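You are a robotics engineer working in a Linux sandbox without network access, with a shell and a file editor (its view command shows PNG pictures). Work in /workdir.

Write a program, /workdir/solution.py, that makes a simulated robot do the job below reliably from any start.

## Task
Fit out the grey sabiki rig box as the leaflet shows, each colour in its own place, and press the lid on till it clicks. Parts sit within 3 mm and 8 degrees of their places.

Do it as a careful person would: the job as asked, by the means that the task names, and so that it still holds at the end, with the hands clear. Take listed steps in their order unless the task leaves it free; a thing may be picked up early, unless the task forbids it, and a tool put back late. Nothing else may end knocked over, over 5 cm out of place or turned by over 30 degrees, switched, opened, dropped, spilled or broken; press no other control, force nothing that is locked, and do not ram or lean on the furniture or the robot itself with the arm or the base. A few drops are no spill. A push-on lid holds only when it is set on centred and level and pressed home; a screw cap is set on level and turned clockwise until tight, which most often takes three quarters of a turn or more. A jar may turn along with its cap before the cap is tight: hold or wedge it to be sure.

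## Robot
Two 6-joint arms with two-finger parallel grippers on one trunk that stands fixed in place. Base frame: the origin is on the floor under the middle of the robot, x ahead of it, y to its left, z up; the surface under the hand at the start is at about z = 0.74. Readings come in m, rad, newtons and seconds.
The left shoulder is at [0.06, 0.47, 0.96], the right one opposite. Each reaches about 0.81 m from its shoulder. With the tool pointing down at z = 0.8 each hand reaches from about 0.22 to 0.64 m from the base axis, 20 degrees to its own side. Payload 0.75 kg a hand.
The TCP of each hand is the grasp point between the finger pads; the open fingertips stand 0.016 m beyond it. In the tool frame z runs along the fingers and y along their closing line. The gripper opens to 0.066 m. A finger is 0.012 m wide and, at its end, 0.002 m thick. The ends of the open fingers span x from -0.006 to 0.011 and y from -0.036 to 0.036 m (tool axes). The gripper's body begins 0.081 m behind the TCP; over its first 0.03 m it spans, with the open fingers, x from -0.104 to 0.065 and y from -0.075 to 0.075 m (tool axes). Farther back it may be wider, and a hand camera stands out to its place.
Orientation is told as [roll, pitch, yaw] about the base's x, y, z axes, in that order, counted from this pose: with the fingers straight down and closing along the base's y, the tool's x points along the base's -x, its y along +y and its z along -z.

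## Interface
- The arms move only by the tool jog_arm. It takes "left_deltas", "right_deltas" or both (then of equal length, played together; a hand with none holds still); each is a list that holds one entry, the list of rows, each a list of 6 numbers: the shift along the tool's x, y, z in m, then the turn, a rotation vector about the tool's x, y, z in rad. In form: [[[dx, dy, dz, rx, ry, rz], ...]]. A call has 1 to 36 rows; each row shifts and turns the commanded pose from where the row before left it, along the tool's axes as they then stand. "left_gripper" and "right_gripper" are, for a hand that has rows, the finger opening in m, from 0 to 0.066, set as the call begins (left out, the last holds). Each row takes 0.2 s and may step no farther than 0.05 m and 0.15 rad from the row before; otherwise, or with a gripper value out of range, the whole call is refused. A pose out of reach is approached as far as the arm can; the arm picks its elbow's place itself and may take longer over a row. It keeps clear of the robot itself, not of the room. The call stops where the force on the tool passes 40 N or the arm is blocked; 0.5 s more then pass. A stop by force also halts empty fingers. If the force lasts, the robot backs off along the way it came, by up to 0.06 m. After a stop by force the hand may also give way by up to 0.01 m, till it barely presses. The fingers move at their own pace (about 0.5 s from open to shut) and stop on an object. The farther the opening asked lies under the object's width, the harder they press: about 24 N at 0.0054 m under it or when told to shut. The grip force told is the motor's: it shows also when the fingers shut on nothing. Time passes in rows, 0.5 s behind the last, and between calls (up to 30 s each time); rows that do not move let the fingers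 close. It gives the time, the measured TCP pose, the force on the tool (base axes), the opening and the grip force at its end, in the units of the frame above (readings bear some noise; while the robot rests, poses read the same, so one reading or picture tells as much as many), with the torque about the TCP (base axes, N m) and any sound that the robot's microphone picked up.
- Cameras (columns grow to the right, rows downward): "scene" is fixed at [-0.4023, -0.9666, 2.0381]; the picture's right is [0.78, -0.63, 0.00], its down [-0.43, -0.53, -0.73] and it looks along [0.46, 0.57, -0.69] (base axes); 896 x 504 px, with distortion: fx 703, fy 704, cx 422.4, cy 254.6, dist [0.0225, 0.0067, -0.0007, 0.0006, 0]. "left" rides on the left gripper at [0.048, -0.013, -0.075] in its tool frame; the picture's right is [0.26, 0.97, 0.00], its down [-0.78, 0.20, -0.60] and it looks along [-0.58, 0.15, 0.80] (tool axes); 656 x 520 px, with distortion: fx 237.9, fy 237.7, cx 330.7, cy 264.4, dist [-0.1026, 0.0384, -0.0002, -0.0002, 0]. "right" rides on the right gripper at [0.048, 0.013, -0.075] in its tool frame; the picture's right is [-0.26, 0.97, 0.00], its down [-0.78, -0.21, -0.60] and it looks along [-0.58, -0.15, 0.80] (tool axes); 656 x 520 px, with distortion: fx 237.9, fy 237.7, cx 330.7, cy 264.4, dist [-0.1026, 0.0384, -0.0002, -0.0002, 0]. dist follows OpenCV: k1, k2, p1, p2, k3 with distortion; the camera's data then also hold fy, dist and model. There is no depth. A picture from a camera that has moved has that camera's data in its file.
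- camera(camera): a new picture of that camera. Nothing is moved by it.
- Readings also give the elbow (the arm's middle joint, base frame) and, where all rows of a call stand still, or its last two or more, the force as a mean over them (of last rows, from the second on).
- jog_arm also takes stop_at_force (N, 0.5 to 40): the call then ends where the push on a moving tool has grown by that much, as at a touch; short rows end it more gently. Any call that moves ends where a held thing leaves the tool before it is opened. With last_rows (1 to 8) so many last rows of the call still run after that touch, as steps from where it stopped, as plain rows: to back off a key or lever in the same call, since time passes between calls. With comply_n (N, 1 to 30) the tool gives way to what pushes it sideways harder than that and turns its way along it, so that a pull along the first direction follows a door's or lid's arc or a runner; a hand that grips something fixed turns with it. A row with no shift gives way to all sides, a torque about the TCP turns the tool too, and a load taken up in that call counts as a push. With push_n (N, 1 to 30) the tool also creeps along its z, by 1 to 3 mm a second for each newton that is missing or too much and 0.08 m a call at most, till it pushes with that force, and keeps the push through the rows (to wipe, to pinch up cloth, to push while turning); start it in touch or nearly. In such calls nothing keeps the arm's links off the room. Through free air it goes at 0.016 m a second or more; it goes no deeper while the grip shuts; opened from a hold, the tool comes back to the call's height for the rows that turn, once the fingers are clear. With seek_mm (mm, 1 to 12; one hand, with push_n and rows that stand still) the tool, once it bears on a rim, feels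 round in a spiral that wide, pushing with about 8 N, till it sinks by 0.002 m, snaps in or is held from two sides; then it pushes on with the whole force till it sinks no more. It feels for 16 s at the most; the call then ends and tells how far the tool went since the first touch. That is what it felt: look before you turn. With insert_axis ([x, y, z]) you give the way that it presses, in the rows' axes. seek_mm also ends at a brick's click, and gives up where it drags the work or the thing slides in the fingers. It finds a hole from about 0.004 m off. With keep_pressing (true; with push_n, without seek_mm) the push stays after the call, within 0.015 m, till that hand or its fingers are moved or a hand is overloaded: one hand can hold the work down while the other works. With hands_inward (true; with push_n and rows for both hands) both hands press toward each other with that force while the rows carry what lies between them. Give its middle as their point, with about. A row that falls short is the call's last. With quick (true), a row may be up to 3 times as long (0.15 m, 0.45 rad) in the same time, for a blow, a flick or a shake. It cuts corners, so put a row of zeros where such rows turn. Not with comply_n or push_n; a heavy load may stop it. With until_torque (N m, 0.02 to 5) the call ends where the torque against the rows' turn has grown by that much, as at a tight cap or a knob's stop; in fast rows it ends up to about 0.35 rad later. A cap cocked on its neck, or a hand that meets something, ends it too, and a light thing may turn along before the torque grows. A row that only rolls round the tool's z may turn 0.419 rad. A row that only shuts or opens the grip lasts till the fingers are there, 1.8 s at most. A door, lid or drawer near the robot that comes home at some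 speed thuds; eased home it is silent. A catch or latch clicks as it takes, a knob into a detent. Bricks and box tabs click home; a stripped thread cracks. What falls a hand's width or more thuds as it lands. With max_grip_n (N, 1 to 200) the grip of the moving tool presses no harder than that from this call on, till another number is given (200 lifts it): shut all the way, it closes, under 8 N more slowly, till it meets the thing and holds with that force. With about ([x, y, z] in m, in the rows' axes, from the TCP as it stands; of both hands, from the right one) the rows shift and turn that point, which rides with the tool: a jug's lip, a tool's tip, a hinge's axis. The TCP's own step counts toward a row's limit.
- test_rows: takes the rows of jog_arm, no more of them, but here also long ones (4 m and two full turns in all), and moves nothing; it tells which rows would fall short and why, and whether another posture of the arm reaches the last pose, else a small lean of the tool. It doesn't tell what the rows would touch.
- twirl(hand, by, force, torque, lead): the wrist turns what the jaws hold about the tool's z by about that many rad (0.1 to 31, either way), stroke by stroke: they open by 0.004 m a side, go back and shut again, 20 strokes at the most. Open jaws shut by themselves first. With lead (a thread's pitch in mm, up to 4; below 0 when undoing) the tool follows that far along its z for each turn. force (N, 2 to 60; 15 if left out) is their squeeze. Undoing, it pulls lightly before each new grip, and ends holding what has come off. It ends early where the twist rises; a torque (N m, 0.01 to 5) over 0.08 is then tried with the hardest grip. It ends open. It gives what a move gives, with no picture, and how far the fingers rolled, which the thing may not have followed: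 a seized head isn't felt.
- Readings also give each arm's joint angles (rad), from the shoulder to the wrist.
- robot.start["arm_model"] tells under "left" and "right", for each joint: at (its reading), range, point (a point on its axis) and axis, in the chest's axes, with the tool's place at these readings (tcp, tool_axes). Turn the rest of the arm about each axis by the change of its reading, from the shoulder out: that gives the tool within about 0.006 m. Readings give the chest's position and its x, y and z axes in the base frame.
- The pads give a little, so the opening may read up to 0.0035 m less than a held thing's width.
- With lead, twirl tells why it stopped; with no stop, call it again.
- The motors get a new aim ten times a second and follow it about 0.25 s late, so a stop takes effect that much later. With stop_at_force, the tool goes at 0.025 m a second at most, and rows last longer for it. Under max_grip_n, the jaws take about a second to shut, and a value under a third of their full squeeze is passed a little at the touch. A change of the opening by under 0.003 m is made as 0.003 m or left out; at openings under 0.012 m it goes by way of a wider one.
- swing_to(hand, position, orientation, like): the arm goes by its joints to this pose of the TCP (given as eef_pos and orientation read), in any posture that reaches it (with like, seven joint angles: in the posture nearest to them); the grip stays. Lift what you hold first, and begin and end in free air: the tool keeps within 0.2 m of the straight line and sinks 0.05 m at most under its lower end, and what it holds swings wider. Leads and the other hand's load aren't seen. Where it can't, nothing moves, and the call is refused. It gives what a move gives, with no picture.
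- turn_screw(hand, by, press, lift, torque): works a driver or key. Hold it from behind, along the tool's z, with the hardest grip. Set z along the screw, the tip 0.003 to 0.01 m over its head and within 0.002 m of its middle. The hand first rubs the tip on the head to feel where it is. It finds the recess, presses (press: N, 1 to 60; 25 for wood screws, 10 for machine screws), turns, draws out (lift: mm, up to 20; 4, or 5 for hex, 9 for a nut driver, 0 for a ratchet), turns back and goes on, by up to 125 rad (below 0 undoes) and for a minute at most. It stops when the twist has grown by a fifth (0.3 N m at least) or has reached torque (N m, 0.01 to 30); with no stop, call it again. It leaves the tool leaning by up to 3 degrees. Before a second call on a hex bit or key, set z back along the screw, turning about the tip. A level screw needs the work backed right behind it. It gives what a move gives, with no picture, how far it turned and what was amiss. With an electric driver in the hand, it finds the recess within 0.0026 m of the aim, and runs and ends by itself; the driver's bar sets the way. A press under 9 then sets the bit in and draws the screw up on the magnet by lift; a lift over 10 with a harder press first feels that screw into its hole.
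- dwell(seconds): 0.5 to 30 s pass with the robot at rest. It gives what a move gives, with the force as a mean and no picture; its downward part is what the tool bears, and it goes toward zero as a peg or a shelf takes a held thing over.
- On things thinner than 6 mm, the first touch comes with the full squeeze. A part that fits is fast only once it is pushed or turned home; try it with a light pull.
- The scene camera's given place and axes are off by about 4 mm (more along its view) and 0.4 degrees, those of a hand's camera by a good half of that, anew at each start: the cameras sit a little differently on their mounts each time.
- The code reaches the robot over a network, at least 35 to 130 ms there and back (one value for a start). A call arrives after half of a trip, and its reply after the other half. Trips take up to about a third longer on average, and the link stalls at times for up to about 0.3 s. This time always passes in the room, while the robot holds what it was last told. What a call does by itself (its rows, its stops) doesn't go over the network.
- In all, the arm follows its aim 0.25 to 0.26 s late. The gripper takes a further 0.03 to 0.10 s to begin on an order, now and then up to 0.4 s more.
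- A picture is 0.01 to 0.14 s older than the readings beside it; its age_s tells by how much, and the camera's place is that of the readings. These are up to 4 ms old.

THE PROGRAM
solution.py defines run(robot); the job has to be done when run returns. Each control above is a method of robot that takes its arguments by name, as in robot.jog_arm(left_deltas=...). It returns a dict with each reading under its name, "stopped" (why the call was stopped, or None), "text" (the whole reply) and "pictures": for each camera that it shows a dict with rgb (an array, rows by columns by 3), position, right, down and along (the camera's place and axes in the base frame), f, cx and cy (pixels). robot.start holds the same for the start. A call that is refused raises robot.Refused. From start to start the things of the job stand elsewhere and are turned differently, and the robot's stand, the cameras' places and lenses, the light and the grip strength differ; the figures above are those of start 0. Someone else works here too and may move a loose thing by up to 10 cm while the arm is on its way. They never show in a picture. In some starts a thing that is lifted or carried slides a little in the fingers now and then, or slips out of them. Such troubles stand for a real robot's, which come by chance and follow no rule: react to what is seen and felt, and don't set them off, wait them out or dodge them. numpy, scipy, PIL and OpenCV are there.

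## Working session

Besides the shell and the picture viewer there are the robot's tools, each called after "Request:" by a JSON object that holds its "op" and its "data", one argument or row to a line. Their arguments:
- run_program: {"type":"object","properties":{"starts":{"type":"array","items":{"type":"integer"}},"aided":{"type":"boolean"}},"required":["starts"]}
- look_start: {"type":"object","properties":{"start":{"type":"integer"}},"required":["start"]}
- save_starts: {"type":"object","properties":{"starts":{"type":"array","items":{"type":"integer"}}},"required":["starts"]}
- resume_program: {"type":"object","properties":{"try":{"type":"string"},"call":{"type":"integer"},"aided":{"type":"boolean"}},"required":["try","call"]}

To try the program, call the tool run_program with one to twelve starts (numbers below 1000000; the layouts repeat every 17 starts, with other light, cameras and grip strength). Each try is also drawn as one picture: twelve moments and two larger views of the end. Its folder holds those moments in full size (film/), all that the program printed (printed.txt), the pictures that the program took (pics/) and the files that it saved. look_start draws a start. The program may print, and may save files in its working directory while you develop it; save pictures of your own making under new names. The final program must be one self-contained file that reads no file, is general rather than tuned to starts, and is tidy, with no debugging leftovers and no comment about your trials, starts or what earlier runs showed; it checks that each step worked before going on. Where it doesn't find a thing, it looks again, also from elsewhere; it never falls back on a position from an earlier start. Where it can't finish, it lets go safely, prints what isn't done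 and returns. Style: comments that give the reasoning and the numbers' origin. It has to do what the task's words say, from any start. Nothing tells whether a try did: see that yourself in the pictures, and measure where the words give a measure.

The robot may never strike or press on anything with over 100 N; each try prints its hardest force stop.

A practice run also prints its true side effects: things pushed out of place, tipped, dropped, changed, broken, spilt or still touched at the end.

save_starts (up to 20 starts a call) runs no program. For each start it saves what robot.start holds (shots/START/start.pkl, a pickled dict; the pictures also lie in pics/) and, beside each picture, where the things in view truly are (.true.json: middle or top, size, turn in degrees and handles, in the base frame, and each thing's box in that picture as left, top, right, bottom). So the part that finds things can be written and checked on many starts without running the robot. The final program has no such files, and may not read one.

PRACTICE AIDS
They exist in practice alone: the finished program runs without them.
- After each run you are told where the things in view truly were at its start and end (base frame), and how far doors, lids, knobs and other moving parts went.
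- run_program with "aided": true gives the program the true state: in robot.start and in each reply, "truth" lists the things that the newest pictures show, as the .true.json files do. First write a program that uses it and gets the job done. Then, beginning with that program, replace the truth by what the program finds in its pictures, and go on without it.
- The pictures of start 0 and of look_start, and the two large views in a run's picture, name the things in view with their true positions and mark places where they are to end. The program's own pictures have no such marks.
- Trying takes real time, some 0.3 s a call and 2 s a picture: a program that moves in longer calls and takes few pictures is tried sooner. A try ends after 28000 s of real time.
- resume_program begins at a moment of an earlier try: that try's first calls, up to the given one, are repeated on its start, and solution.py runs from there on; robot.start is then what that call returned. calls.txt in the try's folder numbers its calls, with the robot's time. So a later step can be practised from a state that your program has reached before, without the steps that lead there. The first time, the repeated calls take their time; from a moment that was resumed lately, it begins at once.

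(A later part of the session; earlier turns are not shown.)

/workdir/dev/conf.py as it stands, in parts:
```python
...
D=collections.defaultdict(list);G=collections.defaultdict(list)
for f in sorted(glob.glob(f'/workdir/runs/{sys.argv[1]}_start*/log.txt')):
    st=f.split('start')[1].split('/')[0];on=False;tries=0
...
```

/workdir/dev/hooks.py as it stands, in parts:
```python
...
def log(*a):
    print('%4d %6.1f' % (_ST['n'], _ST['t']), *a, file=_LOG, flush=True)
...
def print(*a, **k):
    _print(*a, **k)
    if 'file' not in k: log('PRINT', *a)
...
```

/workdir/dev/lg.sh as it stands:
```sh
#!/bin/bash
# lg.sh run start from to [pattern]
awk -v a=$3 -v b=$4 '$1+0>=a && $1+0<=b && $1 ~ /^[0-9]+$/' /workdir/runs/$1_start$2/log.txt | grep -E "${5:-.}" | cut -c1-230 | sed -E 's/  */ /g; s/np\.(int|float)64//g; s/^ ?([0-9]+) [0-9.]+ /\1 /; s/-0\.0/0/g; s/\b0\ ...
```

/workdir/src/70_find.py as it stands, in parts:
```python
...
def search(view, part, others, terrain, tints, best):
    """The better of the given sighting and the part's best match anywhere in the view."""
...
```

```bash
cd /workdir && for s in 114 123; do echo == $s; a=$(grep "== FIT long" runs/016_start$s/log.txt | head -1 | awk '{print $1}'); b=$(grep "== FIT snap" runs/016_start$s/log.txt | head -1 | awk '{print $1}'); bash dev/lg.sh 016 $s $a $b "FIT|PRINT|GO_IN|passes|confirm|SOUND|STOP|pick|berth|load" | cut -c1-170; done
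```

```text
== 114
117 confirm long divider 0.92/271 0.89/275 0.85/273 0.79/270 0.93/274 moved (0.2 0.5 0 | 0 0.1 0) (2, 0.15)
117 == FIT long divider True (0.2 0.5 0 | 0 0.1 0)
117 pick short divider ('left', 95, 3.0)
124 berth (array([-31.5, 6. , 21. ]), np.True_)
126 load 0.17 0.83/35 from grip (0.4 0 0.3 | 0.1 0.5 0) at [-29.7 8.7 57.8]
127 passes (1.5 -0.1 16.0 | 0 0 0) True part off (-0.4 0.6 13.8 | -0.1 0.4 -0.2)
128 passes (0.8 0 13.5 | 0 0 0) True part off (-0.1 0 10.9 | -0.2 0.2 -0.2)
129 passes (0.8 0 8.5 | 0 0 0) True part off (-0.6 -0.6 6.4 | -0.2 0 -0.1)
130 passes (-2.5 0 7.2 | 0 0 0) True part off (-0.9 -0.8 9.1 | -0.1 -0.2 -0.1)
132 passes (-2.5 0 4.5 | 0 0 0) False part off (-0.9 -0.4 8.1 | -0.6 -0.1 -0.2)
133 GO_IN short divider False height 4.5 final
135 load 0.08 0.83/35 from grip (0.5 0.1 0.4 | -0.1 0.5 0) at [-29.8 6.8 39.8]
137 load 0.08 0.84/34 from grip (0.2 0.1 0.2 | -0.1 -0.5 0.1) at [-29.7 6.4 42.8]
138 passes (1.5 -0.1 16.0 | 0 0 0) True part off (-0.3 0.9 13.4 | 0.4 0.3 0)
139 passes (0.8 0 13.5 | 0 0 0) True part off (-1.3 0 9.7 | 0.3 0.6 0)
141 passes (0.8 0 8.5 | 0 0 0) False part off (0.6 -1.5 13.1 | -0.5 0.2 0)
142 GO_IN short divider False height 4.5 final
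144 load 0.08 0.87/35 from grip (0.3 0.1 0.3 | 0 -0.1 0.1) at [-29.9 5.9 44.9]
145 passes (1.5 -0.1 16.0 | 0 0 0) True part off (-0.3 0.8 11.8 | 0 0.6 0.4)
146 passes (0.8 0 13.5 | 0 0 0) True part off (1.2 0 11.5 | 0 0 0)
147 passes (0.8 0 8.5 | 0 0 0) True part off (-0.4 0 5.9 | 0 0 -0.2)
149 passes (-2.5 0 7.2 | 0 0 0) False part off (-0.2 -0.1 10.0 | -0.6 -0.1 0.2)
150 GO_IN short divider False height 4.5 final
152 load 0.08 0.85/35 from grip (0.3 0 0.2 | 0.1 0 0.2) at [-30.1 5.5 43.1]
153 passes (2.8 -0.1 16.0 | 0 0 0) True part off (0.8 1.1 10.9 | 0 0.7 0.1)
154 passes (2.0 0 13.5 | 0 0 0) True part off (1.5 1.1 11.1 | 0.2 0.2 0.1)
155 passes (2.0 0 8.5 | 0 0 0) True part off (0.4 0.2 7.4 | 0.2 0.2 0)
157 passes (-1.2 0 7.2 | 0 0 0) False part off (-1.4 0.2 11.2 | -0.2 -0.1 0)
158 GO_IN short divider False height 4.5 final
160 load 0.08 0.90/35 from grip (0.4 0 0.3 | 0.1 0.5 0.1) at [-31.1 5. 42.7]
162 passes (0.2 -0.1 16.0 | 0 0 0) False part off (0.9 -1.0 18.7 | -0.5 -0.2 0.1)
163 GO_IN short divider False height 4.5 final
165 load 0.08 0.85/35 from grip (0.4 0 0.4 | 0.2 0.4 0) at [-31.8 7.1 40. ]
167 load 0.08 0.81/35 from grip (0.3 0.1 0.3 | -0.2 0 0.1) at [-29.7 7. 41.3]
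168 passes (1.5 1.2 16.0 | 0 0 0) True part off (0.7 -0.5 18.3 | -0.3 -0.2 -0.1)
169 passes (0.8 1.3 13.5 | 0 0 0) True part off (1.0 1.1 14.7 | -0.1 0 0.2)
170 passes (0.8 1.3 8.5 | 0 0 0) True part off (1.4 0.5 10.4 | -0.3 -0.1 -0.1)
172 passes (-2.5 1.3 7.2 | 0 0 0) False part off (-0.4 -0.8 11.8 | -0.8 -0.2 0.2)
173 GO_IN short divider False height 4.5 final
175 load 0.08 0.89/35 from grip (0.4 0 0.3 | 0.1 0.3 0.1) at [-30.6 5.3 44.7]
176 passes (1.5 -1.4 16.0 | 0 0 0) True part off (0 -2.1 16.7 | -0.2 0.2 -0.1)
177 passes (0.7 -1.3 13.5 | 0 0 0) True part off (0 -1.8 12.3 | -0.2 0.2 -0.1)
179 passes (0.7 -1.3 8.5 | 0 0 0) True part off (2.8 -1.0 9.1 | -0.1 -0.2 0.1)
181 passes (-2.5 -1.3 7.2 | 0 0 0) False part off (-0.1 -1.4 13.1 | -0.5 -0.6 -0.1)
182 GO_IN short divider False height 4.5 final
182 berth (array([-140., -20., 17.]), np.False_)
185 load 0.17 0.78/36 from grip (0.3 0 0.4 | 0 -0.4 -0.2) at [-141.4 -21.3 43.9]
186 passes (0 0 7.5 | 0 0 0) True part off (0.6 0.7 7.4 | 0.2 0.3 0.1)
187 passes (0 0 -0.5 | 0 0 0) True part off (0.9 0.2 0.1 | -0.2 -0.2 0.1)
187 GO_IN short divider True height -0.5 final
189 pick short divider ('left', 95, 3.0)
194 berth (array([-31.5, 6. , 21. ]), np.True_)
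197 load 0.17 0.78/37 from grip (0 -0.2 0.1 | 0.5 0.7 -0.2) at [-29.1 7.8 61.3]
198 passes (1.5 -0.1 16.0 | 0 0 0) True part off (1.7 0 15.9 | 0.1 0.1 0.3)
199 passes (0.8 0 13.5 | 0 0 0) True part off (-0.2 0.3 10.8 | 0.2 0.2 0.2)
200 passes (0.8 0 8.5 | 0 0 0) True part off (1.5 -0.1 8.6 | -0.1 0 0)
201 passes (-2.5 0 7.2 | 0 0 0) True part off (-0.6 -0.7 9.6 | -0.1 -0.3 0.1)
203 passes (-2.5 0 2.5 | 0 0 0) True part off (0.1 0 2.3 | -0.2 -0.2 0.3)
203 GO_IN short divider True height 2.5 final
206 confirm short divider 0.84/62 0.85/61 0.76/36 0.77/53 0.79/42 moved (-0.5 -0.8 0 | 3.6 0.9 -0.6) (2, 0.15)
206 == FIT short divider True (-0.5 -0.8 0 | 3.6 0.9 -0.6)
206 pick short divider ('right', 0, 3.0)
213 berth (array([-31.5, -71. , 21. ]), np.True_)
215 load 0.17 0.90/40 from grip (0.1 -0.1 0 | 0.2 0.5 0.1) at [-30.6 -72.5 59.8]
216 passes (1.5 0.8 16.0 | 0 0 0) True part off (2.9 -0.4 14.5 | -0.1 0.1 -0.1)
218 passes (0.8 0 13.5 | 0 0 0) True part off (0 -0.1 9.8 | -0.2 0.2 0)
219 passes (0.8 0 8.5 | 0 0 0) True part off (1.8 0.1 8.7 | 0.1 -0.1 -0.1)
221 passes (-2.5 0 7.2 | 0 0 0) True part off (-0.5 -0.2 7.1 | 0.2 -0.4 -0.2)
222 passes (-2.5 0 2.5 | 0 0 0) True part off (-0.6 0.9 3.8 | 0.2 -0.2 0)
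223 passes (-0.8 0 -0.5 | 0 0 0) True part off (1.1 0.4 0 | -0.1 0 0)
223 GO_IN short divider True height -0.5 final
226 confirm short divider 0.93/72 0.88/71 0.83/69 0.83/65 0.94/53 moved (0.4 0.1 0 | -1.2 -0.1 -0.1) (2, 0.15)
226 == FIT short divider True (0.4 0.1 0 | -1.2 -0.1 -0.1)
226 pick snap carton ('right', 369, 26.5)
228 pick snap carton ('right', 353, 26.5)
236 berth (array([-136. , -321. , 13.4]), np.False_)
238 load 0.17 0.46/107 0.46/108 0.45/107 0.48/105 0.43/110 0.49/103 0.51/99 0.45/107 0.15/74 0.45/108 from grip (0 -0.7 -0.2 | 0.6 0.1 -0.5) at [-132.3 -318.1 30.4]
239 passes (0 0 -0.5 | 0 0 0) True part off (1.1 1.6 0.6 | 0.1 -0.4 -0.1)
239 GO_IN snap carton True height -0.5 final
241 pick snap carton ('right', 86, 28.4)
247 berth (array([-31.5, -90.5, 28. ]), np.True_)
250 load 0.17 0.19/112 0.25/145 0.36/145 0.38/155 0.26/141 0.39/151 0.33/160 0.35/126 0.35/148 0.47/149 SLIPPED from grip (7.6 1.4 -4.4 | -1.5 12.9 1.3) at [-31. -98.3 69
250 berth (array([-31.5, -90.5, 28. ]), np.True_)
252 load 0.17 0.33/146 0.29/143 0.30/144 0.32/159 0.34/141 0.27/154 0.39/163 0.27/144 0.41/156 0.41/126 from grip (7.1 2.4 -4.6 | -2.3 12.0 1.7) at [-30.9 -90.9 69.8]
254 passes (0.8 1.0 16.0 | 0 0 0) True part off (2.9 2.2 17.7 | 0.4 -0.1 -0.2)
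256 passes (0.4 0 13.5 | 0 0 0) False part off (2.0 0.7 16.1 | 0.6 -0.1 -0.5)
257 GO_IN snap carton False height -0.5 final
259 load 0.08 0.44/105 0.39/129 0.39/130 0.40/128 0.38/127 0.54/133 0.53/133 0.56/80 0.54/134 0.61/117 SLIPPED from grip (6.6 0.1 -3.8 | -0.3 15.8 0.9) at [-26.8 -87.7 51
261 load 0.08 0.56/143 0.35/136 0.29/118 0.33/139 0.34/132 0.48/133 0.48/145 0.52/85 0.51/151 0.57/122 from grip (6.6 0 -2.4 | -0.4 18.7 1.2) at [-30.7 -89.7 49.2]
262 passes (0.8 1.0 16.0 | 0 0 0) True part off (2.8 0.7 17.0 | 0 -0.3 -0.2)
264 passes (0.4 0 13.5 | 0 0 0) True part off (0.9 1.7 15.1 | 0.5 -0.1 -0.3)
266 passes (0.4 0 8.5 | 0 0 0) False part off (2.5 2.0 13.5 | 0.6 -0.1 -0.3)
267 GO_IN snap carton False height -0.5 final
269 load 0.08 0.46/109 0.31/109 0.61/136 0.54/114 0.32/110 0.55/114 0.53/116 0.60/85 0.55/109 0.60/86 SLIPPED from grip (4.8 0.2 4.6 | -0.2 12.8 0.4) at [-34.1 -82.6 47. 
269 berth (array([-31.5, -90.5, 28. ]), np.True_)
271 load 0.17 0.51/150 0.33/138 0.39/155 0.49/154 0.23/112 0.47/155 0.46/160 0.53/123 0.43/87 0.57/146 from grip (4.8 0 4.3 | -0.2 13.9 0.7) at [-30.6 -88.7 69.3]
272 passes (0.8 1.0 16.0 | 0 0 0) True part off (0.9 0.5 15.5 | -0.2 0.2 -0.2)
273 passes (0.4 0 13.5 | 0 0 0) True part off (0.9 0.4 13.9 | -0.1 0.1 -0.2)
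274 passes (0.4 0 8.5 | 0 0 0) True part off (0.6 -0.4 8.4 | -0.1 0.1 -0.2)
275 passes (-0.8 0 7.2 | 0 0 0) True part off (-0.3 -0.6 7.7 | -0.1 0.3 -0.3)
277 passes (-0.8 0 2.5 | 0 0 0) True part off (0.3 1.1 3.8 | 0 -0.2 0)
278 passes (-0.2 0 -0.5 | 0 0 0) True part off (0.9 1.5 4.1 | 0.5 0.1 -0.3)
278 GO_IN snap carton True height -0.5 final
283 confirm snap carton 0.38/108 0.50/169 0.40/115 0.49/139 0.52/127 0.34/94 0.40/117 0.49/132 0.53/150 0.58/89 S0.37 S0.42 S0.39 S0.34 S0.28 S0.52 S0.42 S0.37 S0.32 S0.3
283 == FIT snap carton True (0 0 0 | 0 0 0)
283 pick pink bead tube ('right', 3934, 22.2)
== 123
124 confirm long divider 0.94/281 0.94/273 0.86/274 0.81/270 0.94/281 moved (0.2 0.5 0 | 0 0.1 0.1) (2, 0.15)
124 == FIT long divider True (0.2 0.5 0 | 0 0.1 0.1)
124 pick short divider ('left', 95, 3.0)
131 berth (array([-31.5, 6. , 21. ]), np.True_)
133 load 0.17 0.79/37 from grip (-0.2 0 0 | 0 0.5 0) at [-30.5 8. 55.9]
134 passes (1.5 -0.1 16.0 | 0 0 0) True part off (0 -0.1 14.0 | 0 0.3 0)
135 passes (0.8 0 13.5 | 0 0 0) True part off (0 0.5 12.2 | 0.2 0.3 0)
136 passes (0.8 0 8.5 | 0 0 0) True part off (2.0 0.2 8.4 | 0 -0.3 0)
136 GO_IN short divider True height 8.5 final
139 confirm short divider 0.86/50 0.86/51 0.87/46 0.83/46 0.85/52 moved (-1.8 -0.3 0 | 1.9 -2.5 -0.1) (2, 0.15)
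139 == FIT short divider True (-1.8 -0.3 0 | 1.9 -2.5 -0.1)
139 pick short divider ('right', 0, 3.0)
146 berth (array([-31.5, -71. , 21. ]), np.True_)
148 load 0.17 0.83/42 from grip (0 -0.1 0 | 0.3 0.1 0.1) at [-28.8 -72.1 60.3]
149 passes (1.5 0.8 16.0 | 0 0 0) True part off (1.4 0.2 14.9 | -0.3 0.1 0)
150 passes (0.8 0 13.5 | 0 0 0) True part off (0.7 1.0 14.8 | 0.2 0 -0.1)
151 passes (0.8 0 8.5 | 0 0 0) True part off (1.8 0 7.4 | -0.2 -0.2 0.2)
153 passes (-2.5 0 7.2 | 0 0 0) True part off (-0.5 -0.9 3.0 | 0.1 -0.3 -0.2)
154 passes (-2.5 0 2.5 | 0 0 0) True part off (-0.4 -0.2 2.7 | 0.2 -0.2 -0.1)
155 passes (-0.8 0 -0.5 | 0 0 0) True part off (-0.4 -0.2 -0.1 | 0 -0.1 0.1)
155 GO_IN short divider True height -0.5 final
158 confirm short divider 0.91/73 0.84/73 0.75/51 0.71/51 0.91/55 moved (-0.6 0 0 | -1.3 -0.8 0) (2, 0.15)
158 == FIT short divider True (-0.6 0 0 | -1.3 -0.8 0)
158 pick snap carton ('right', 192, 26.5)
163 berth (array([-31.5, -90.5, 28. ]), np.True_)
165 load 0.17 0.62/114 0.63/114 0.64/114 0.64/114 0.64/114 0.64/114 0.64/114 from grip (-0.6 -0.2 0.7 | 0.7 -0.1 0.1) at [-30.4 -90.6 67.1]
166 passes (0.8 1.0 16.0 | 0 0 0) True part off (-0.3 1.9 15.3 | -0.2 0.2 0.2)
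167 passes (0.4 0 13.5 | 0 0 0) True part off (-0.3 0.3 12.9 | -0.1 0.2 -0.1)
169 passes (0.4 0 8.5 | 0 0 0) True part off (-0.1 -0.1 7.3 | -0.1 -0.1 -0.4)
170 passes (-0.8 0 7.2 | 0 0 0) True part off (0 0 6.4 | 0 -0.1 0)
171 passes (-0.8 0 2.5 | 0 0 0) True part off (-1.0 -0.3 2.0 | -0.1 0.1 0)
172 passes (-0.2 0 -0.5 | 0 0 0) True part off (-0.7 -0.1 -0.5 | 0 0 0.1)
172 GO_IN snap carton True height -0.5 final
175 confirm snap carton 0.63/92 0.66/125 0.65/125 0.35/94 0.63/92 moved (-0.9 0.2 0 | 0 -1.3 -0.1) (2, 0.15)
175 == FIT snap carton True (-0.9 0.2 0 | 0 -1.3 -0.1)
175 pick pink bead tube ('right', 738, 21.0)
```

```bash
cd /workdir && bash dev/lg.sh 016 114 226 250 "search|apart|see |pick|berth|fingers|travel" | cut -c1-150; python3 dev/show.py 016 114 236,238,247,250,259,271 1.45 160,60,500,360
```

```text
226 pick snap carton ('right', 369, 26.5)
227 travel r [71. -53. 75.] z [0.49 -0.11 -0.86] q [0.85 1.1 0.59 -0.47 1.19 1.24]
228 see snap carton True 0.41/113 0.41/113 moved (4.6 -0.4 0 | 0.1 0.1 0.1) at [77.6 -54.2 14.4] (0.3, 0.1)
228 apart snap carton 0.41/113 0.51/160 0.43/116 0.51/155 label 00 turned 180
228 pick snap carton ('right', 353, 26.5)
230 travel r [69. -52. 71.] z [0.49 -0.11 -0.86] q [0.86 1.09 0.63 -0.49 1.18 -1.89]
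231 see snap carton True 0.33/140 0.34/140 moved (3.9 -2.5 0 | 0.1 0 0.9) at [81.6 -56.7 14.4] (0.3, 0.1)
233 see snap carton True 0.38/145 0.38/145 moved (0.3 0.4 0 | 0.5 -0.1 0.7) at [81.9 -56.3 14.4] (0.3, 0.1)
235 fingers r 0 -> 28.2 N 8.8 {'max_grip_n': 8}
236 see snap carton True 0.45/110 moved (3.0 0.4 0 | 0.4 0.1 0.1) at [84.9 -55.9 13.4] (1, 0.1)
236 berth (array([-136. , -321. , 13.4]), np.False_)
237 travel r [-136. -311. 33.] z [-0. -0.5 -0.86] q [0.77 0.5 1.94 -0.41 1.09 -0.49]
240 fingers r 42.5 -> 42.2 N 0 {}
241 pick snap carton ('right', 86, 28.4)
243 travel r [-136. -349. 65.] z [0. 0.79 -0.61] q [-0.1 0.36 2.37 1.21 0.99 0.52]
244 see snap carton True 0.54/178 0.55/177 moved (0.2 1.3 0 | -0.4 0.2 -0.9) at [-135.8 -319.7 13.4] (0.3, 0.1)
246 fingers r 0 -> 28.4 N 8.0 {'max_grip_n': 8}
247 see snap carton True 0.39/137 moved (4.9 -2.0 0 | 0.5 -2.3 1.9) at [-130.9 -321.8 13.3] (1, 0.1)
247 berth (array([-31.5, -90.5, 28. ]), np.True_)
249 travel r [-31. -94. 95.] z [0. 0.61 -0.79] q [0.6 0.59 1.56 0.83 0.74 -1.48]
250 berth (array([-31.5, -90.5, 28. ]), np.True_)
```

View /workdir/tmp/a.png

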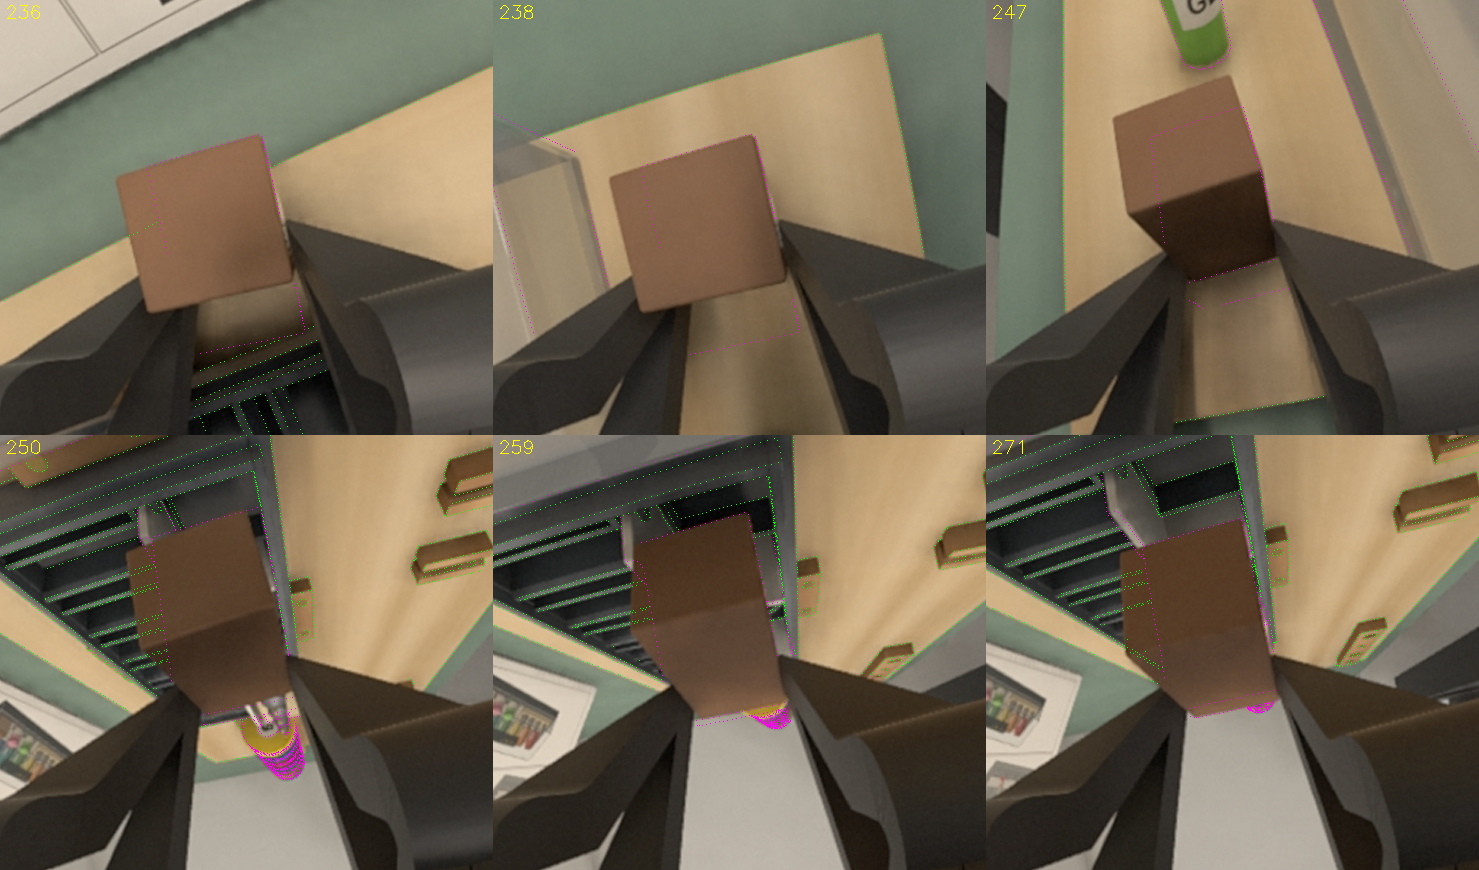

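```bash
cd /workdir && bash dev/lg.sh 016 114 0 40 "search snap" | cut -c1-150; a=$(grep "== FIT 14" runs/016_start119/log.txt | head -1 | awk '{print $1}'); bash dev/lg.sh 016 119 $a $((a+45)) "FIT|PRINT|GO_IN|passes|confirm|STOP|pick|berth|load|search|see |fingers" | cut -c1-150 | head -30
```

```text
17 search snap carton 1.34 [73.1 -53.8 14.4] z[-0.98 0.21 -0. ] x[0. -0. -1.] (0.3, 0.1)
81 confirm 14 mm sinker 0.53/49 0.36/56 0.38/64 0.38/65 0.55/49 moved (0.6 0.2 0 | 0.5 -0.4 0) (2, 0.15)
81 == FIT 14 mm sinker True (0.6 0.2 0 | 0.5 -0.4 0)
81 pick 12 mm sinker ('left', 286, 12.0)
83 see 12 mm sinker True 0.47/51 0.47/52 moved (-0.3 0.3 0 | 0.6 0.6 0) at [-155.3 310.3 24.5] (2, 0.15)
85 fingers l 0 -> 10.6 N 33.1 {'max_grip_n': 200}
86 see 12 mm sinker True 0.57/36 moved (-0.4 -0.7 0 | 1.3 0.6 0) at [-155.7 309.7 24.5] (2, 0.15)
86 berth (array([-32.2, 70.5, 33.5]), np.True_)
87 STOPPED stopped in row 7 (left hand): the held thing left the tool; the commanded pose is now the measured one
87 PRINT 12 mm sinker: it slipped out of the fingers
95 search 12 mm sinker 1.23 [10.8 79.1 10.1] z[-1. 0.03 0.03] x[03 -1. 0. ] (4, 1.5)
95 pick 12 mm sinker None
95 PRINT 12 mm sinker: the fingers have no room around it
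97 search 12 mm sinker 1.05 [17.8 1.6 11.5] z[-1. 03 07] x[0.03 -1. 0. ] (4, 1.5)
99 search 12 mm sinker 1.15 [18. 89.2 12.9] z[-1. 0.02 09] x[02 -1. 02] (4, 1.5)
99 pick 12 mm sinker None
99 PRINT 12 mm sinker: the fingers have no room around it
101 search 12 mm sinker 1.11 [8.4 29.7 8.6] z[-1. 01 07] x[0.02 -1. 07] (4, 1.5)
101 pick 12 mm sinker None
101 PRINT 12 mm sinker: the fingers have no room around it
101 == FIT 12 mm sinker False None
101 pick 10 mm sinker ('left', 576, 10.0)
103 see 10 mm sinker True 0.52/44 0.52/44 moved (0 -0.1 0 | -1.4 1.2 0) at [-155. 229.9 24.5] (2, 0.15)
105 fingers l 0 -> 8.6 N 33.0 {'max_grip_n': 200}
106 see 10 mm sinker True 0.60/30 moved (0.6 -0.5 0 | 2.9 -0.2 -0.2) at [-154.4 229.4 24.5] (2, 0.15)
106 berth (array([-32.2, 92.5, 33.5]), np.True_)
108 load 0.17 0.65/45 from grip (0.3 0 0.6 | -0.1 -1.6 0) at [-33.3 93.4 68.8]
108 see sinker rack True 0.59/185 moved (-0.3 0.2 0 | -0.1 0 -0.3) at [-32.2 58.2 19. ] (0.3, 0.1)
109 passes (0 0 17.5 | 0 0 0) True part off (-1.1 -0.1 16.0 | -0.1 0.3 -0.2)
110 passes (0 0 -0.5 | 0 0 0) True part off (0 0.5 0 | 0.2 -0.1 0)
110 GO_IN 10 mm sinker True height -0.5 final
```

```bash
cd /workdir && cat > dev/sum.py <<'EOF'
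# sum.py run: per start and part: failed go-ins, picks, calls
import sys,glob,re,collections
for d in sorted(glob.glob(f'/workdir/runs/{sys.argv[1]}_start*')):
    F=collections.Counter();N=collections.Counter();S=collections.Counter()
    for l in open(d+'/log.txt'):
        m=re.search(r'GO_IN (.*) False',l)
        if m:F[m[1]]+=1
        m=re.search(r'GO_IN (.*) True',l)
        if m:N[m[1]]+=1
        m=re.search(r'confirm (.*?) \d\.\d\d/.* S\d',l)
        if m:S[m[1]]+=1
    sh=lambda k:k.replace(' winder','W').replace(' mm sinker','S').replace(' bead tube','T').replace(' divider','D').replace('sinker ','').replace('snap ','')
    print(d.split('start')[-1],'F:',' '.join(f'{sh(k)}×{v}' for k,v in F.items()),'| re:',' '.join(f'{sh(k)}×{v-1-(k=="short divider")}' for k,v in N.items() if v>1+(k=='short divider')),'| st:',' '.join(map(sh,S)))
EOF
python3 dev/sum.py 016
```

```text
111 F: 16S×1 shortD×17 | re: shortD×2 purpleW×1 blueW×1 | st: tealW
112 F: 12S×1 longD×1 | re:  | st: 12S pinkT
113 F: 16S×1 10S×1 shortD×1 | re: purpleW×1 | st: 
114 F: rack×1 shortD×7 carton×2 lid×25 | re: shortD×1 carton×1 purpleW×1 | st: carton tealW
115 F: longD×4 | re: purpleW×1 blueW×1 | st: shortD carton
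119 F: rack×1 | re: carton×1 purpleW×1 blueW×1 tealW×1 | st: greenT orangeW
120 F: 12S×1 | re:  | st: 
122 F: 12S×1 longD×1 | re: purpleW×1 blueW×1 | st: greenT
123 F: 16S×1 | re: pinkT×1 purpleW×1 blueW×1 | st: greenT
133 F: 16S×2 longD×1 | re: purpleW×1 blueW×1 | st: 16S
134 F: 14S×1 shortD×17 | re: shortD×2 purpleW×1 | st: purpleW
135 F: 14S×1 | re: purpleW×1 blueW×1 | st: 
```

```bash
cd /workdir && cat > dev/gi.py <<'EOF'
# gi.py run start part [max]: go-in tries, compactly
import sys,re
out=[];cur=[];n=0
for l in open(f'/workdir/runs/{sys.argv[1]}_start{sys.argv[2]}/log.txt'):
    w=l.split()
    if 'pick '+sys.argv[3] in l: out.append(w[0]+' '+' '.join(w[2:]))
    if ' passes ' in l:
        m=re.search(r'passes \((\S+) (\S+) (\S+) .*\) (\w+) part off \((\S+) (\S+) (\S+) ',l);cur.append(f'{m[3]}:{m[5]},{m[6]},{m[7]}'+'!'*(m[4]=='False'))
    if 'GO_IN' in l:
        if sys.argv[3] in l: out.append(f'  {w[0]} h{w[-2] if w[-1]=="final" else w[-1]} '+' '.join(cur)+(' T' if 'True' in l else ' F'))
        cur=[]
print('\n'.join(out[:int(sys.argv[4]) if len(sys.argv)>4 else 99]).replace('-0.0','0').replace('.0 ',' ').replace('.0,',',').replace('.0:',':'))
EOF
python3 dev/gi.py 016 111 "short divider" 14; python3 dev/gi.py 016 134 "short divider" 12; python3 dev/gi.py 016 115 "long divider"; for s in 112 113 115 119 120 122 133 135; do python3 dev/gi.py 016 $s "short divider" | sed -n 1,2p | tr '\n' ' '; echo; done
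```

```text
107 pick short divider ('left', 95, 3.0)
  122 h3.5 16:0.3,-1.8,14.6 13.5:-0.1,-0.3,9.3 8.5:0.4,-0.4,7.7 7.2:-1.2,-1.2,11.8! F
  130 h3.5 16:0.1,2.1,12.6 13.5:1.1,0.4,12.5 8.5:1.2,0.2,9 7.2:-0.3,-0.7,12.5! F
  140 h3.5 16:-0.4,-0.4,14.6 13.5:0.6,1.4,11.4 8.5:0.5,-0.9,9.7 7.2:-0.5,-3.6,14.0! F
  147 h3.5 16:1.4,0.1,14.6 13.5:3.5,-2.3,21.7! F
  153 h3.5 16:0.4,-1.1,17.5 13.5:0.4,-1.5,16.9! F
  163 h3.5 16:0.9,-0.3,17.8 13.5:1.4,2,13.5 8.5:-0.3,0.6,7.3 7.2:-0.7,0.2,15.5! F
  173 h3.5 16:2.9,-0.4,16.5 13.5:0.5,-1.9,13.1 8.5:2.1,-0.3,9.7 7.2:-0.2,-2.8,16.5! F
  179 h-0.5 7.5:3.2,-1.3,11.3! F
  183 h-0.5 7.5:0.3,-0.1,8.4 -0.5:1.6,-0.4,0.9 T
185 pick short divider ('left', 95, 3.0)
  201 h0.5 16:0.9,0.7,14.5 13.5:2.4,1.3,13 8.5:1.2,-1,9.4 7.2:-1.1,-0.1,12.5! F
  211 h1.5 16:2.2,0.3,16.7 13.5:2,0.5,12.3 8.5:1.4,-0.5,9.2 7.2:0.2,-0.6,14.2! F
  222 h1.5 16:0,0.5,11.3 13.5:-0.5,0.4,8.9 8.5:0.9,-0.8,8.8 7.2:-3.3,-2.8,12.2! F
123 pick short divider ('left', 94, 3.0)
  135 h2.5 16:1.6,-1,16.3 13.5:0.3,-1.6,16.9! F
  142 h2.5 16:2.9,0.3,20.2! F
  150 h2.5 16:-0.6,-0.3,16 13.5:0.7,0.4,13.2 8.5:1.1,0,9.7 7.2:-0.2,-0.6,13.5! F
  160 h2.5 16:0.2,-0.8,13.2 13.5:0,0,8.8 8.5:-0.2,0.3,3.2 7.2:-0.1,0.5,10.0! F
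  170 h2.5 16:-0.9,-1,15.9 13.5:-1.1,0.9,12 8.5:-0.7,0.4,7.6 7.2:-0.7,0.9,12.3! F
  180 h2.5 16:0.1,0.4,16.2 13.5:0.6,0.8,13 8.5:-1.3,0.3,7.1 7.2:-1.6,0.4,11.2! F
  190 h3.5 16:1.1,-1.8,16.1 13.5:0.8,-1,13.2 8.5:1.5,-1.4,9.3 7.2:-0.2,-1,9 3.5:-1.1,-1,10.1! F
  194 h-0.5 7.5:0.4,-0.4,8.1 -0.5:1.6,-0.9,3 T
196 pick short divider ('left', 94, 3.0)
  210 h2.5 16:0.2,-1.2,15.8 13.5:1.2,1.5,12.6 8.5:-0.7,-0.5,6.4 7.2:-0.8,-0.2,9.4 2.5:-0.6,0.5,9.1! F
  220 h2.5 16:1.9,-2.9,18.4 13.5:1.5,0.7,10.9 8.5:1.6,-0.6,10.2 7.2:-0.4,-3,13.7! F
97 pick long divider ('right', 582, 3.0)
  114 h-0.5 20.5:-0.1,-2.1,16.9 17.5:4.5,-3,15.8 10:4.5,-3.3,12.7! F
  123 h-0.5 20.5:0.8,-3.3,17 17.5:3.6,-2.5,16.2 10:4.9,-2.9,13.6! F
  132 h-0.5 20.5:0.5,-1.8,19.4 17.5:1.7,1.2,16.7 10:1.8,1.2,13.7! F
  141 h-0.5 20.5:3,-2.6,19.4 17.5:4.4,-1.7,19.6 10:4.8,-3,16.0! F
  151 h-0.5 20.5:-2.2,-2.6,18.3 17.5:-0.5,1.2,18.7 10:-1.7,1.2,10.7 2:-0.8,-0.7,3.5 -0.5:-1.3,-0.1,2.7 T
122 pick short divider ('left', 0, 3.0)   134 h6.5 16:0.3,0,13.9 13.5:0.5,0.2,10.2 8.5:0.3,0.4,5.3 6.5:0.1,0.6,4.1 T 
133 pick short divider ('left', 94, 3.0)   147 h3.5 16:-0.1,1.2,12.9 13.5:-0.7,0.2,9.5 8.5:0.6,0.1,5.3 7.2:-0.2,-0.1,0.5 3.5:-0.5,-0.4,5.3 T 
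154 pick short divider ('left', 93, 3.0)   167 h6.5 16:1,-0.4,16.2 13.5:-0.5,0,11.2 8.5:-1.3,-0.2,6 6.5:-1.1,0.4,3.7 T 
133 pick short divider ('right', 94, 3.0)   146 h2.5 16:0.9,0,15.4 13.5:0,0.5,11.6 8.5:0.2,-0.1,7.3 7.2:-0.6,-0.9,5.5 2.5:-0.3,-1,3.6 T 
108 pick short divider ('left', 0, 3.0)   121 h2.5 16:-0.2,0.7,13.4 13.5:0,0.6,10.6 8.5:-0.1,0.8,6 7.2:-0.6,0.6,9.5 2.5:-0.7,-0.2,1.2 T 
121 pick short divider ('left', 95, 3.0)   136 h5.5 16:0.1,-0.1,13.6 13.5:0,-0.1,10.5 8.5:1.4,0.1,6.4 7.2:-1.7,-0.9,8.2 5.5:-1.5,0.2,5.1 T 
144 pick short divider ('right', 91, 3.0)   159 h3.5 16:1.7,0.2,15.9 13.5:1.4,-1,10.7 8.5:0.7,-0.8,7.7 7.2:-1.2,-0.8,6.3 3.5:-1.4,-1.2,3.4 T 
113 pick short divider ('left', 95, 3.0)   129 h3.5 16:2.1,1.7,14.6 13.5:-0.8,-0.2,10.5 8.5:1.3,-0.1,8.2 7.2:-0.9,0,8.7 3.5:-1.4,-0.2,1.9 T 
```

```bash
cd /workdir && for s in 120 122; do n=$(grep "PRINT" runs/016_start$s/log.txt | head -1 | awk '{print $1}'); bash dev/lg.sh 016 $s $((n-9)) $((n+8)) "PRINT|pick|berth|load|search|see |travel" | cut -c1-170; echo; done; bash dev/lg.sh 016 119 87 96 "look|travel|search" | cut -c1-100
```

```text
273 pick lid ('right', 377, 14.0)
274 travel l [-183. 269. 240.] z [02 04 -1. ] q [0.51 -0.25 2.04 0. 1.35 0.51]
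275 travel r [-24. -247. 104.] z [0.01 -0.5 -0.87] q [0.8 0.8 1.07 -0.39 1.6 -0.68]
276 see lid True 0.65/471 0.65/471 moved (-0.7 1.3 -0.2 | 0.1 0.1 -0.6) at [-24.5 -254.9 22.8] (0.3, 0.1)
279 see lid True 0.72/320 moved (-0.6 -0.2 0.1 | 0.1 0.3 0.2) at [-25.1 -255. 22.8] (1, 0.1)
279 berth (array([0., 0., 42.]), np.True_)
281 travel r [0. -10. 105.] z [0. 0.5 -0.87] q [0.79 1.04 0.64 0.39 1.08 2.29]
282 load 0.17 0.31/329 0.58/298 0.40/323 0.40/280 0.53/297 0.58/298 0.41/329 0.72/255 0.58/298 0.58/297 SLIPPED from grip (3.8 -1.3 1.0 | 3.0 7.2 -1.0) at [4.5 -6.5 56.9]
282 berth None
282 berth None
282 PRINT lid: it does not go in as it is held
283 travel r [-120. -321. 75.] z [01 0.49 -0.87] q [0.38 0.22 2.22 0.82 0.63 1.33]
286 travel r [-97. -312. 150.] z [0. 0. -1.] q [0.62 0.19 1.85 02 1.06 0.66]
288 travel r [-83. -239. 220.] z [0. 0. -1.] q [0.74 0.29 1.45 01 1.35 0.78]
289 search lid 1.12 [-118.2 -302.1 22.5] z[01 01 1. ] x[1. 04 0.01] (0.3, 0.1)
289 pick lid ('right', 298, 14.0)
290 travel r [-119. -312. 103.] z [0.03 0.61 -0.79] q [0.34 0.16 2.27 1.03 0.68 1.15]

185 pick green bead tube ('right', 173, 21.0)
186 travel r [135. -226. 50.] z [0.25 08 -0.97] q [0.47 0.98 0.85 -0.17 1.14 0.9 ]
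187 see green bead tube True 0.47/140 0.48/140 moved (-0.3 0 0 | -0.1 -0.4 -2.0) at [134.2 -225.3 -6.6] (0.3, 0.1)
187 pick green bead tube ('right', 454, 22.2)
188 travel r [153. -235. 49.] z [0.22 0.2 -0.96] q [0.36 0.97 0.88 0.16 1.03 0.71]
189 see green bead tube True 0.60/137 0.60/137 moved (0 -0.2 0 | 0 0.1 0.2) at [134.5 -225.6 -6.6] (0.3, 0.1)
192 see green bead tube True 0.50/117 moved (-0.2 -0.5 0 | -0.1 -0.2 0) at [134.3 -226.1 -6.6] (1, 0.1)
192 berth None
192 PRINT green bead tube: it does not go in as it is held
193 travel r [-107. 59. 23.] z [0.21 0.2 -0.96] q [1.07 1. 0.9 07 0.97 1.51]
196 travel r [-172. 55. 156.] z [0.42 0. -0.91] q [1.27 0.81 0.82 -0.39 1.38 1.39]
197 search green bead tube 1.46 [-126.7 67.1 11.4] z[0.94 -0.33 0. ] x[0.33 0.94 -0. ] (0.3, 0.1)
197 pick green bead tube ('left', 72, 22.2)
198 travel r [-178. -341. 242.] z [0.03 02 -1. ] q [0.53 -0.25 2.04 -0. 1.35 0.54]
199 travel l [-106. 60. 67.] z [0. -0. -1.] q [0.9 0.7 1.31 0.01 1.14 0.53]
200 see green bead tube True 0.38/133 0.38/133 moved (0.1 -0.3 0 | -0.1 -0.2 -0.4) at [-126.6 66.8 11.3] (0.3, 0.1)
200 pick green bead tube ('left', 85, 22.2)

90 travel l [-131. 321. 150.] z [0. 0. -1.] q [0.55 0.07 2.02 0.06 1.04 0.62]
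91 look l score 0.57 news (0.8 0.3 0.5 | -0.1 -0.1 0.1) off (1.4 0.6 1.0 | -0.2 -0.3 0.1)
92 travel l [-11. 392. 220.] z [0. 0. -1.] q [0.26 0.24 1.53 0.06 1.36 0.32]
93 look l score 0.62 news (0.5 0.9 -0.3 | 0 0 0) off (0.4 0 0 | -0.2 -0.1 -0.1)
94 travel l [-51. 212. 220.] z [0. 0. -1.] q [0.66 0.41 1.28 0.06 1.45 0.73]
95 look l score 0.55 news (-0.3 0.5 0.6 | 0 0 0.1) off (-0.5 -0.2 0.3 | -0.1 0.2 0.1)
95 search 12 mm sinker 1.23 [10.8 79.1 10.1] z[-1. 0.03 0.03] x[03 -1. 0. ] (4, 1.5)
96 travel l [-6. 91. 157.] z [0.26 0. -0.97] q [0.84 0.77 0.89 -0.14 1.31 0.94]
```

```bash
cd /workdir && python3 dev/show.py 016 119 91,95 1.1 && cp tmp/a.png tmp/b.png && python3 dev/show.py 016 120 279,282 1.1 && python3 -c "
import cv2,numpy as np
a,b=cv2.imread('tmp/b.png'),cv2.imread('tmp/a.png');cv2.imwrite('tmp/a.png',np.vstack([a[:400],b]))"; cat dev/tfind.py
```

```text
# true and false scores of the search in the recorded survey views: tfind.py key run:start ...
import sys;ARGS=sys.argv[1:];sys.argv=['x']
exec(open('/workdir/dev/show.py').read())
def true_pose(p,st):
    if p.name=='lid': return pose((-25,-255,23)) if st%17!=14 else pose((-126,-279,23),rotation(Z*np.pi/2))
    t={t['name']:t for t in truth(st%17)}[p.name];R=rotation(Z*(t['yaw']+90)*DEG)
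    if t['tilt']>45: R=rotation(Z*t['yaw']*DEG)@rotation(X*np.pi/2)
    return p.righted(pose(np.array(t['centre'])*1000-origin(st),R))
def survey_views(run,st):
    V=views(f'/workdir/runs/{run}_start{st}')
    first=min([int(l.split()[0]) for l in open(f'/workdir/runs/{run}_start{st}/log.txt') if ' pick ' in l])
    for n in V:
        if n<=first and V[n]['score']>0.42:
            v=make(V[n]);last=make(V[max(m for m in V if m<=first)])
            for p,q in zip(v.parts,last.parts): p.pose=q.pose if p.homes else true_pose(p,st)
            yield n,v
if __name__=='__main__' and ARGS:
  for a in ARGS[1:]:
    run,st=a.split(':');st=int(st)
    for n,v in survey_views(run,st):
        for p in v.parts:
            if p.homes or ARGS[0] not in p.name: continue
            T=p.pose;others=v.fix+[q for q in v.parts if q is not p and (q.homes or q.name=='lid')]
            ter=Terrain(others);ti=Tints(v,others);vis=len(Edges(v,[p],others,shun=v.hand));out=[]
            for outline,where,footing in all_guesses(v,p,ter,ti):
                m=fit_at_rest(v,p,where,others,3,8,footing)
                d=np.linalg.norm(m.pose[:3,3]-T[:3,3])
                if m.score+outline>0.6 or d<5: out.append('%s%.2f+%.2f/%d'%('T' if d<5 else 'f',outline,m.score,m.count))
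            s=search(v,p,others,ter,ti,Sighting())
            if out or vis>60: print(st,n,p.name[:6],'vis',vis,' '.join(out),'=>',s.pose is not None and '%.2f %s'%(s.score,'OK' if np.linalg.norm(s.pose[:3,3]-T[:3,3])<5 else 'FALSE'),flush=True)
```

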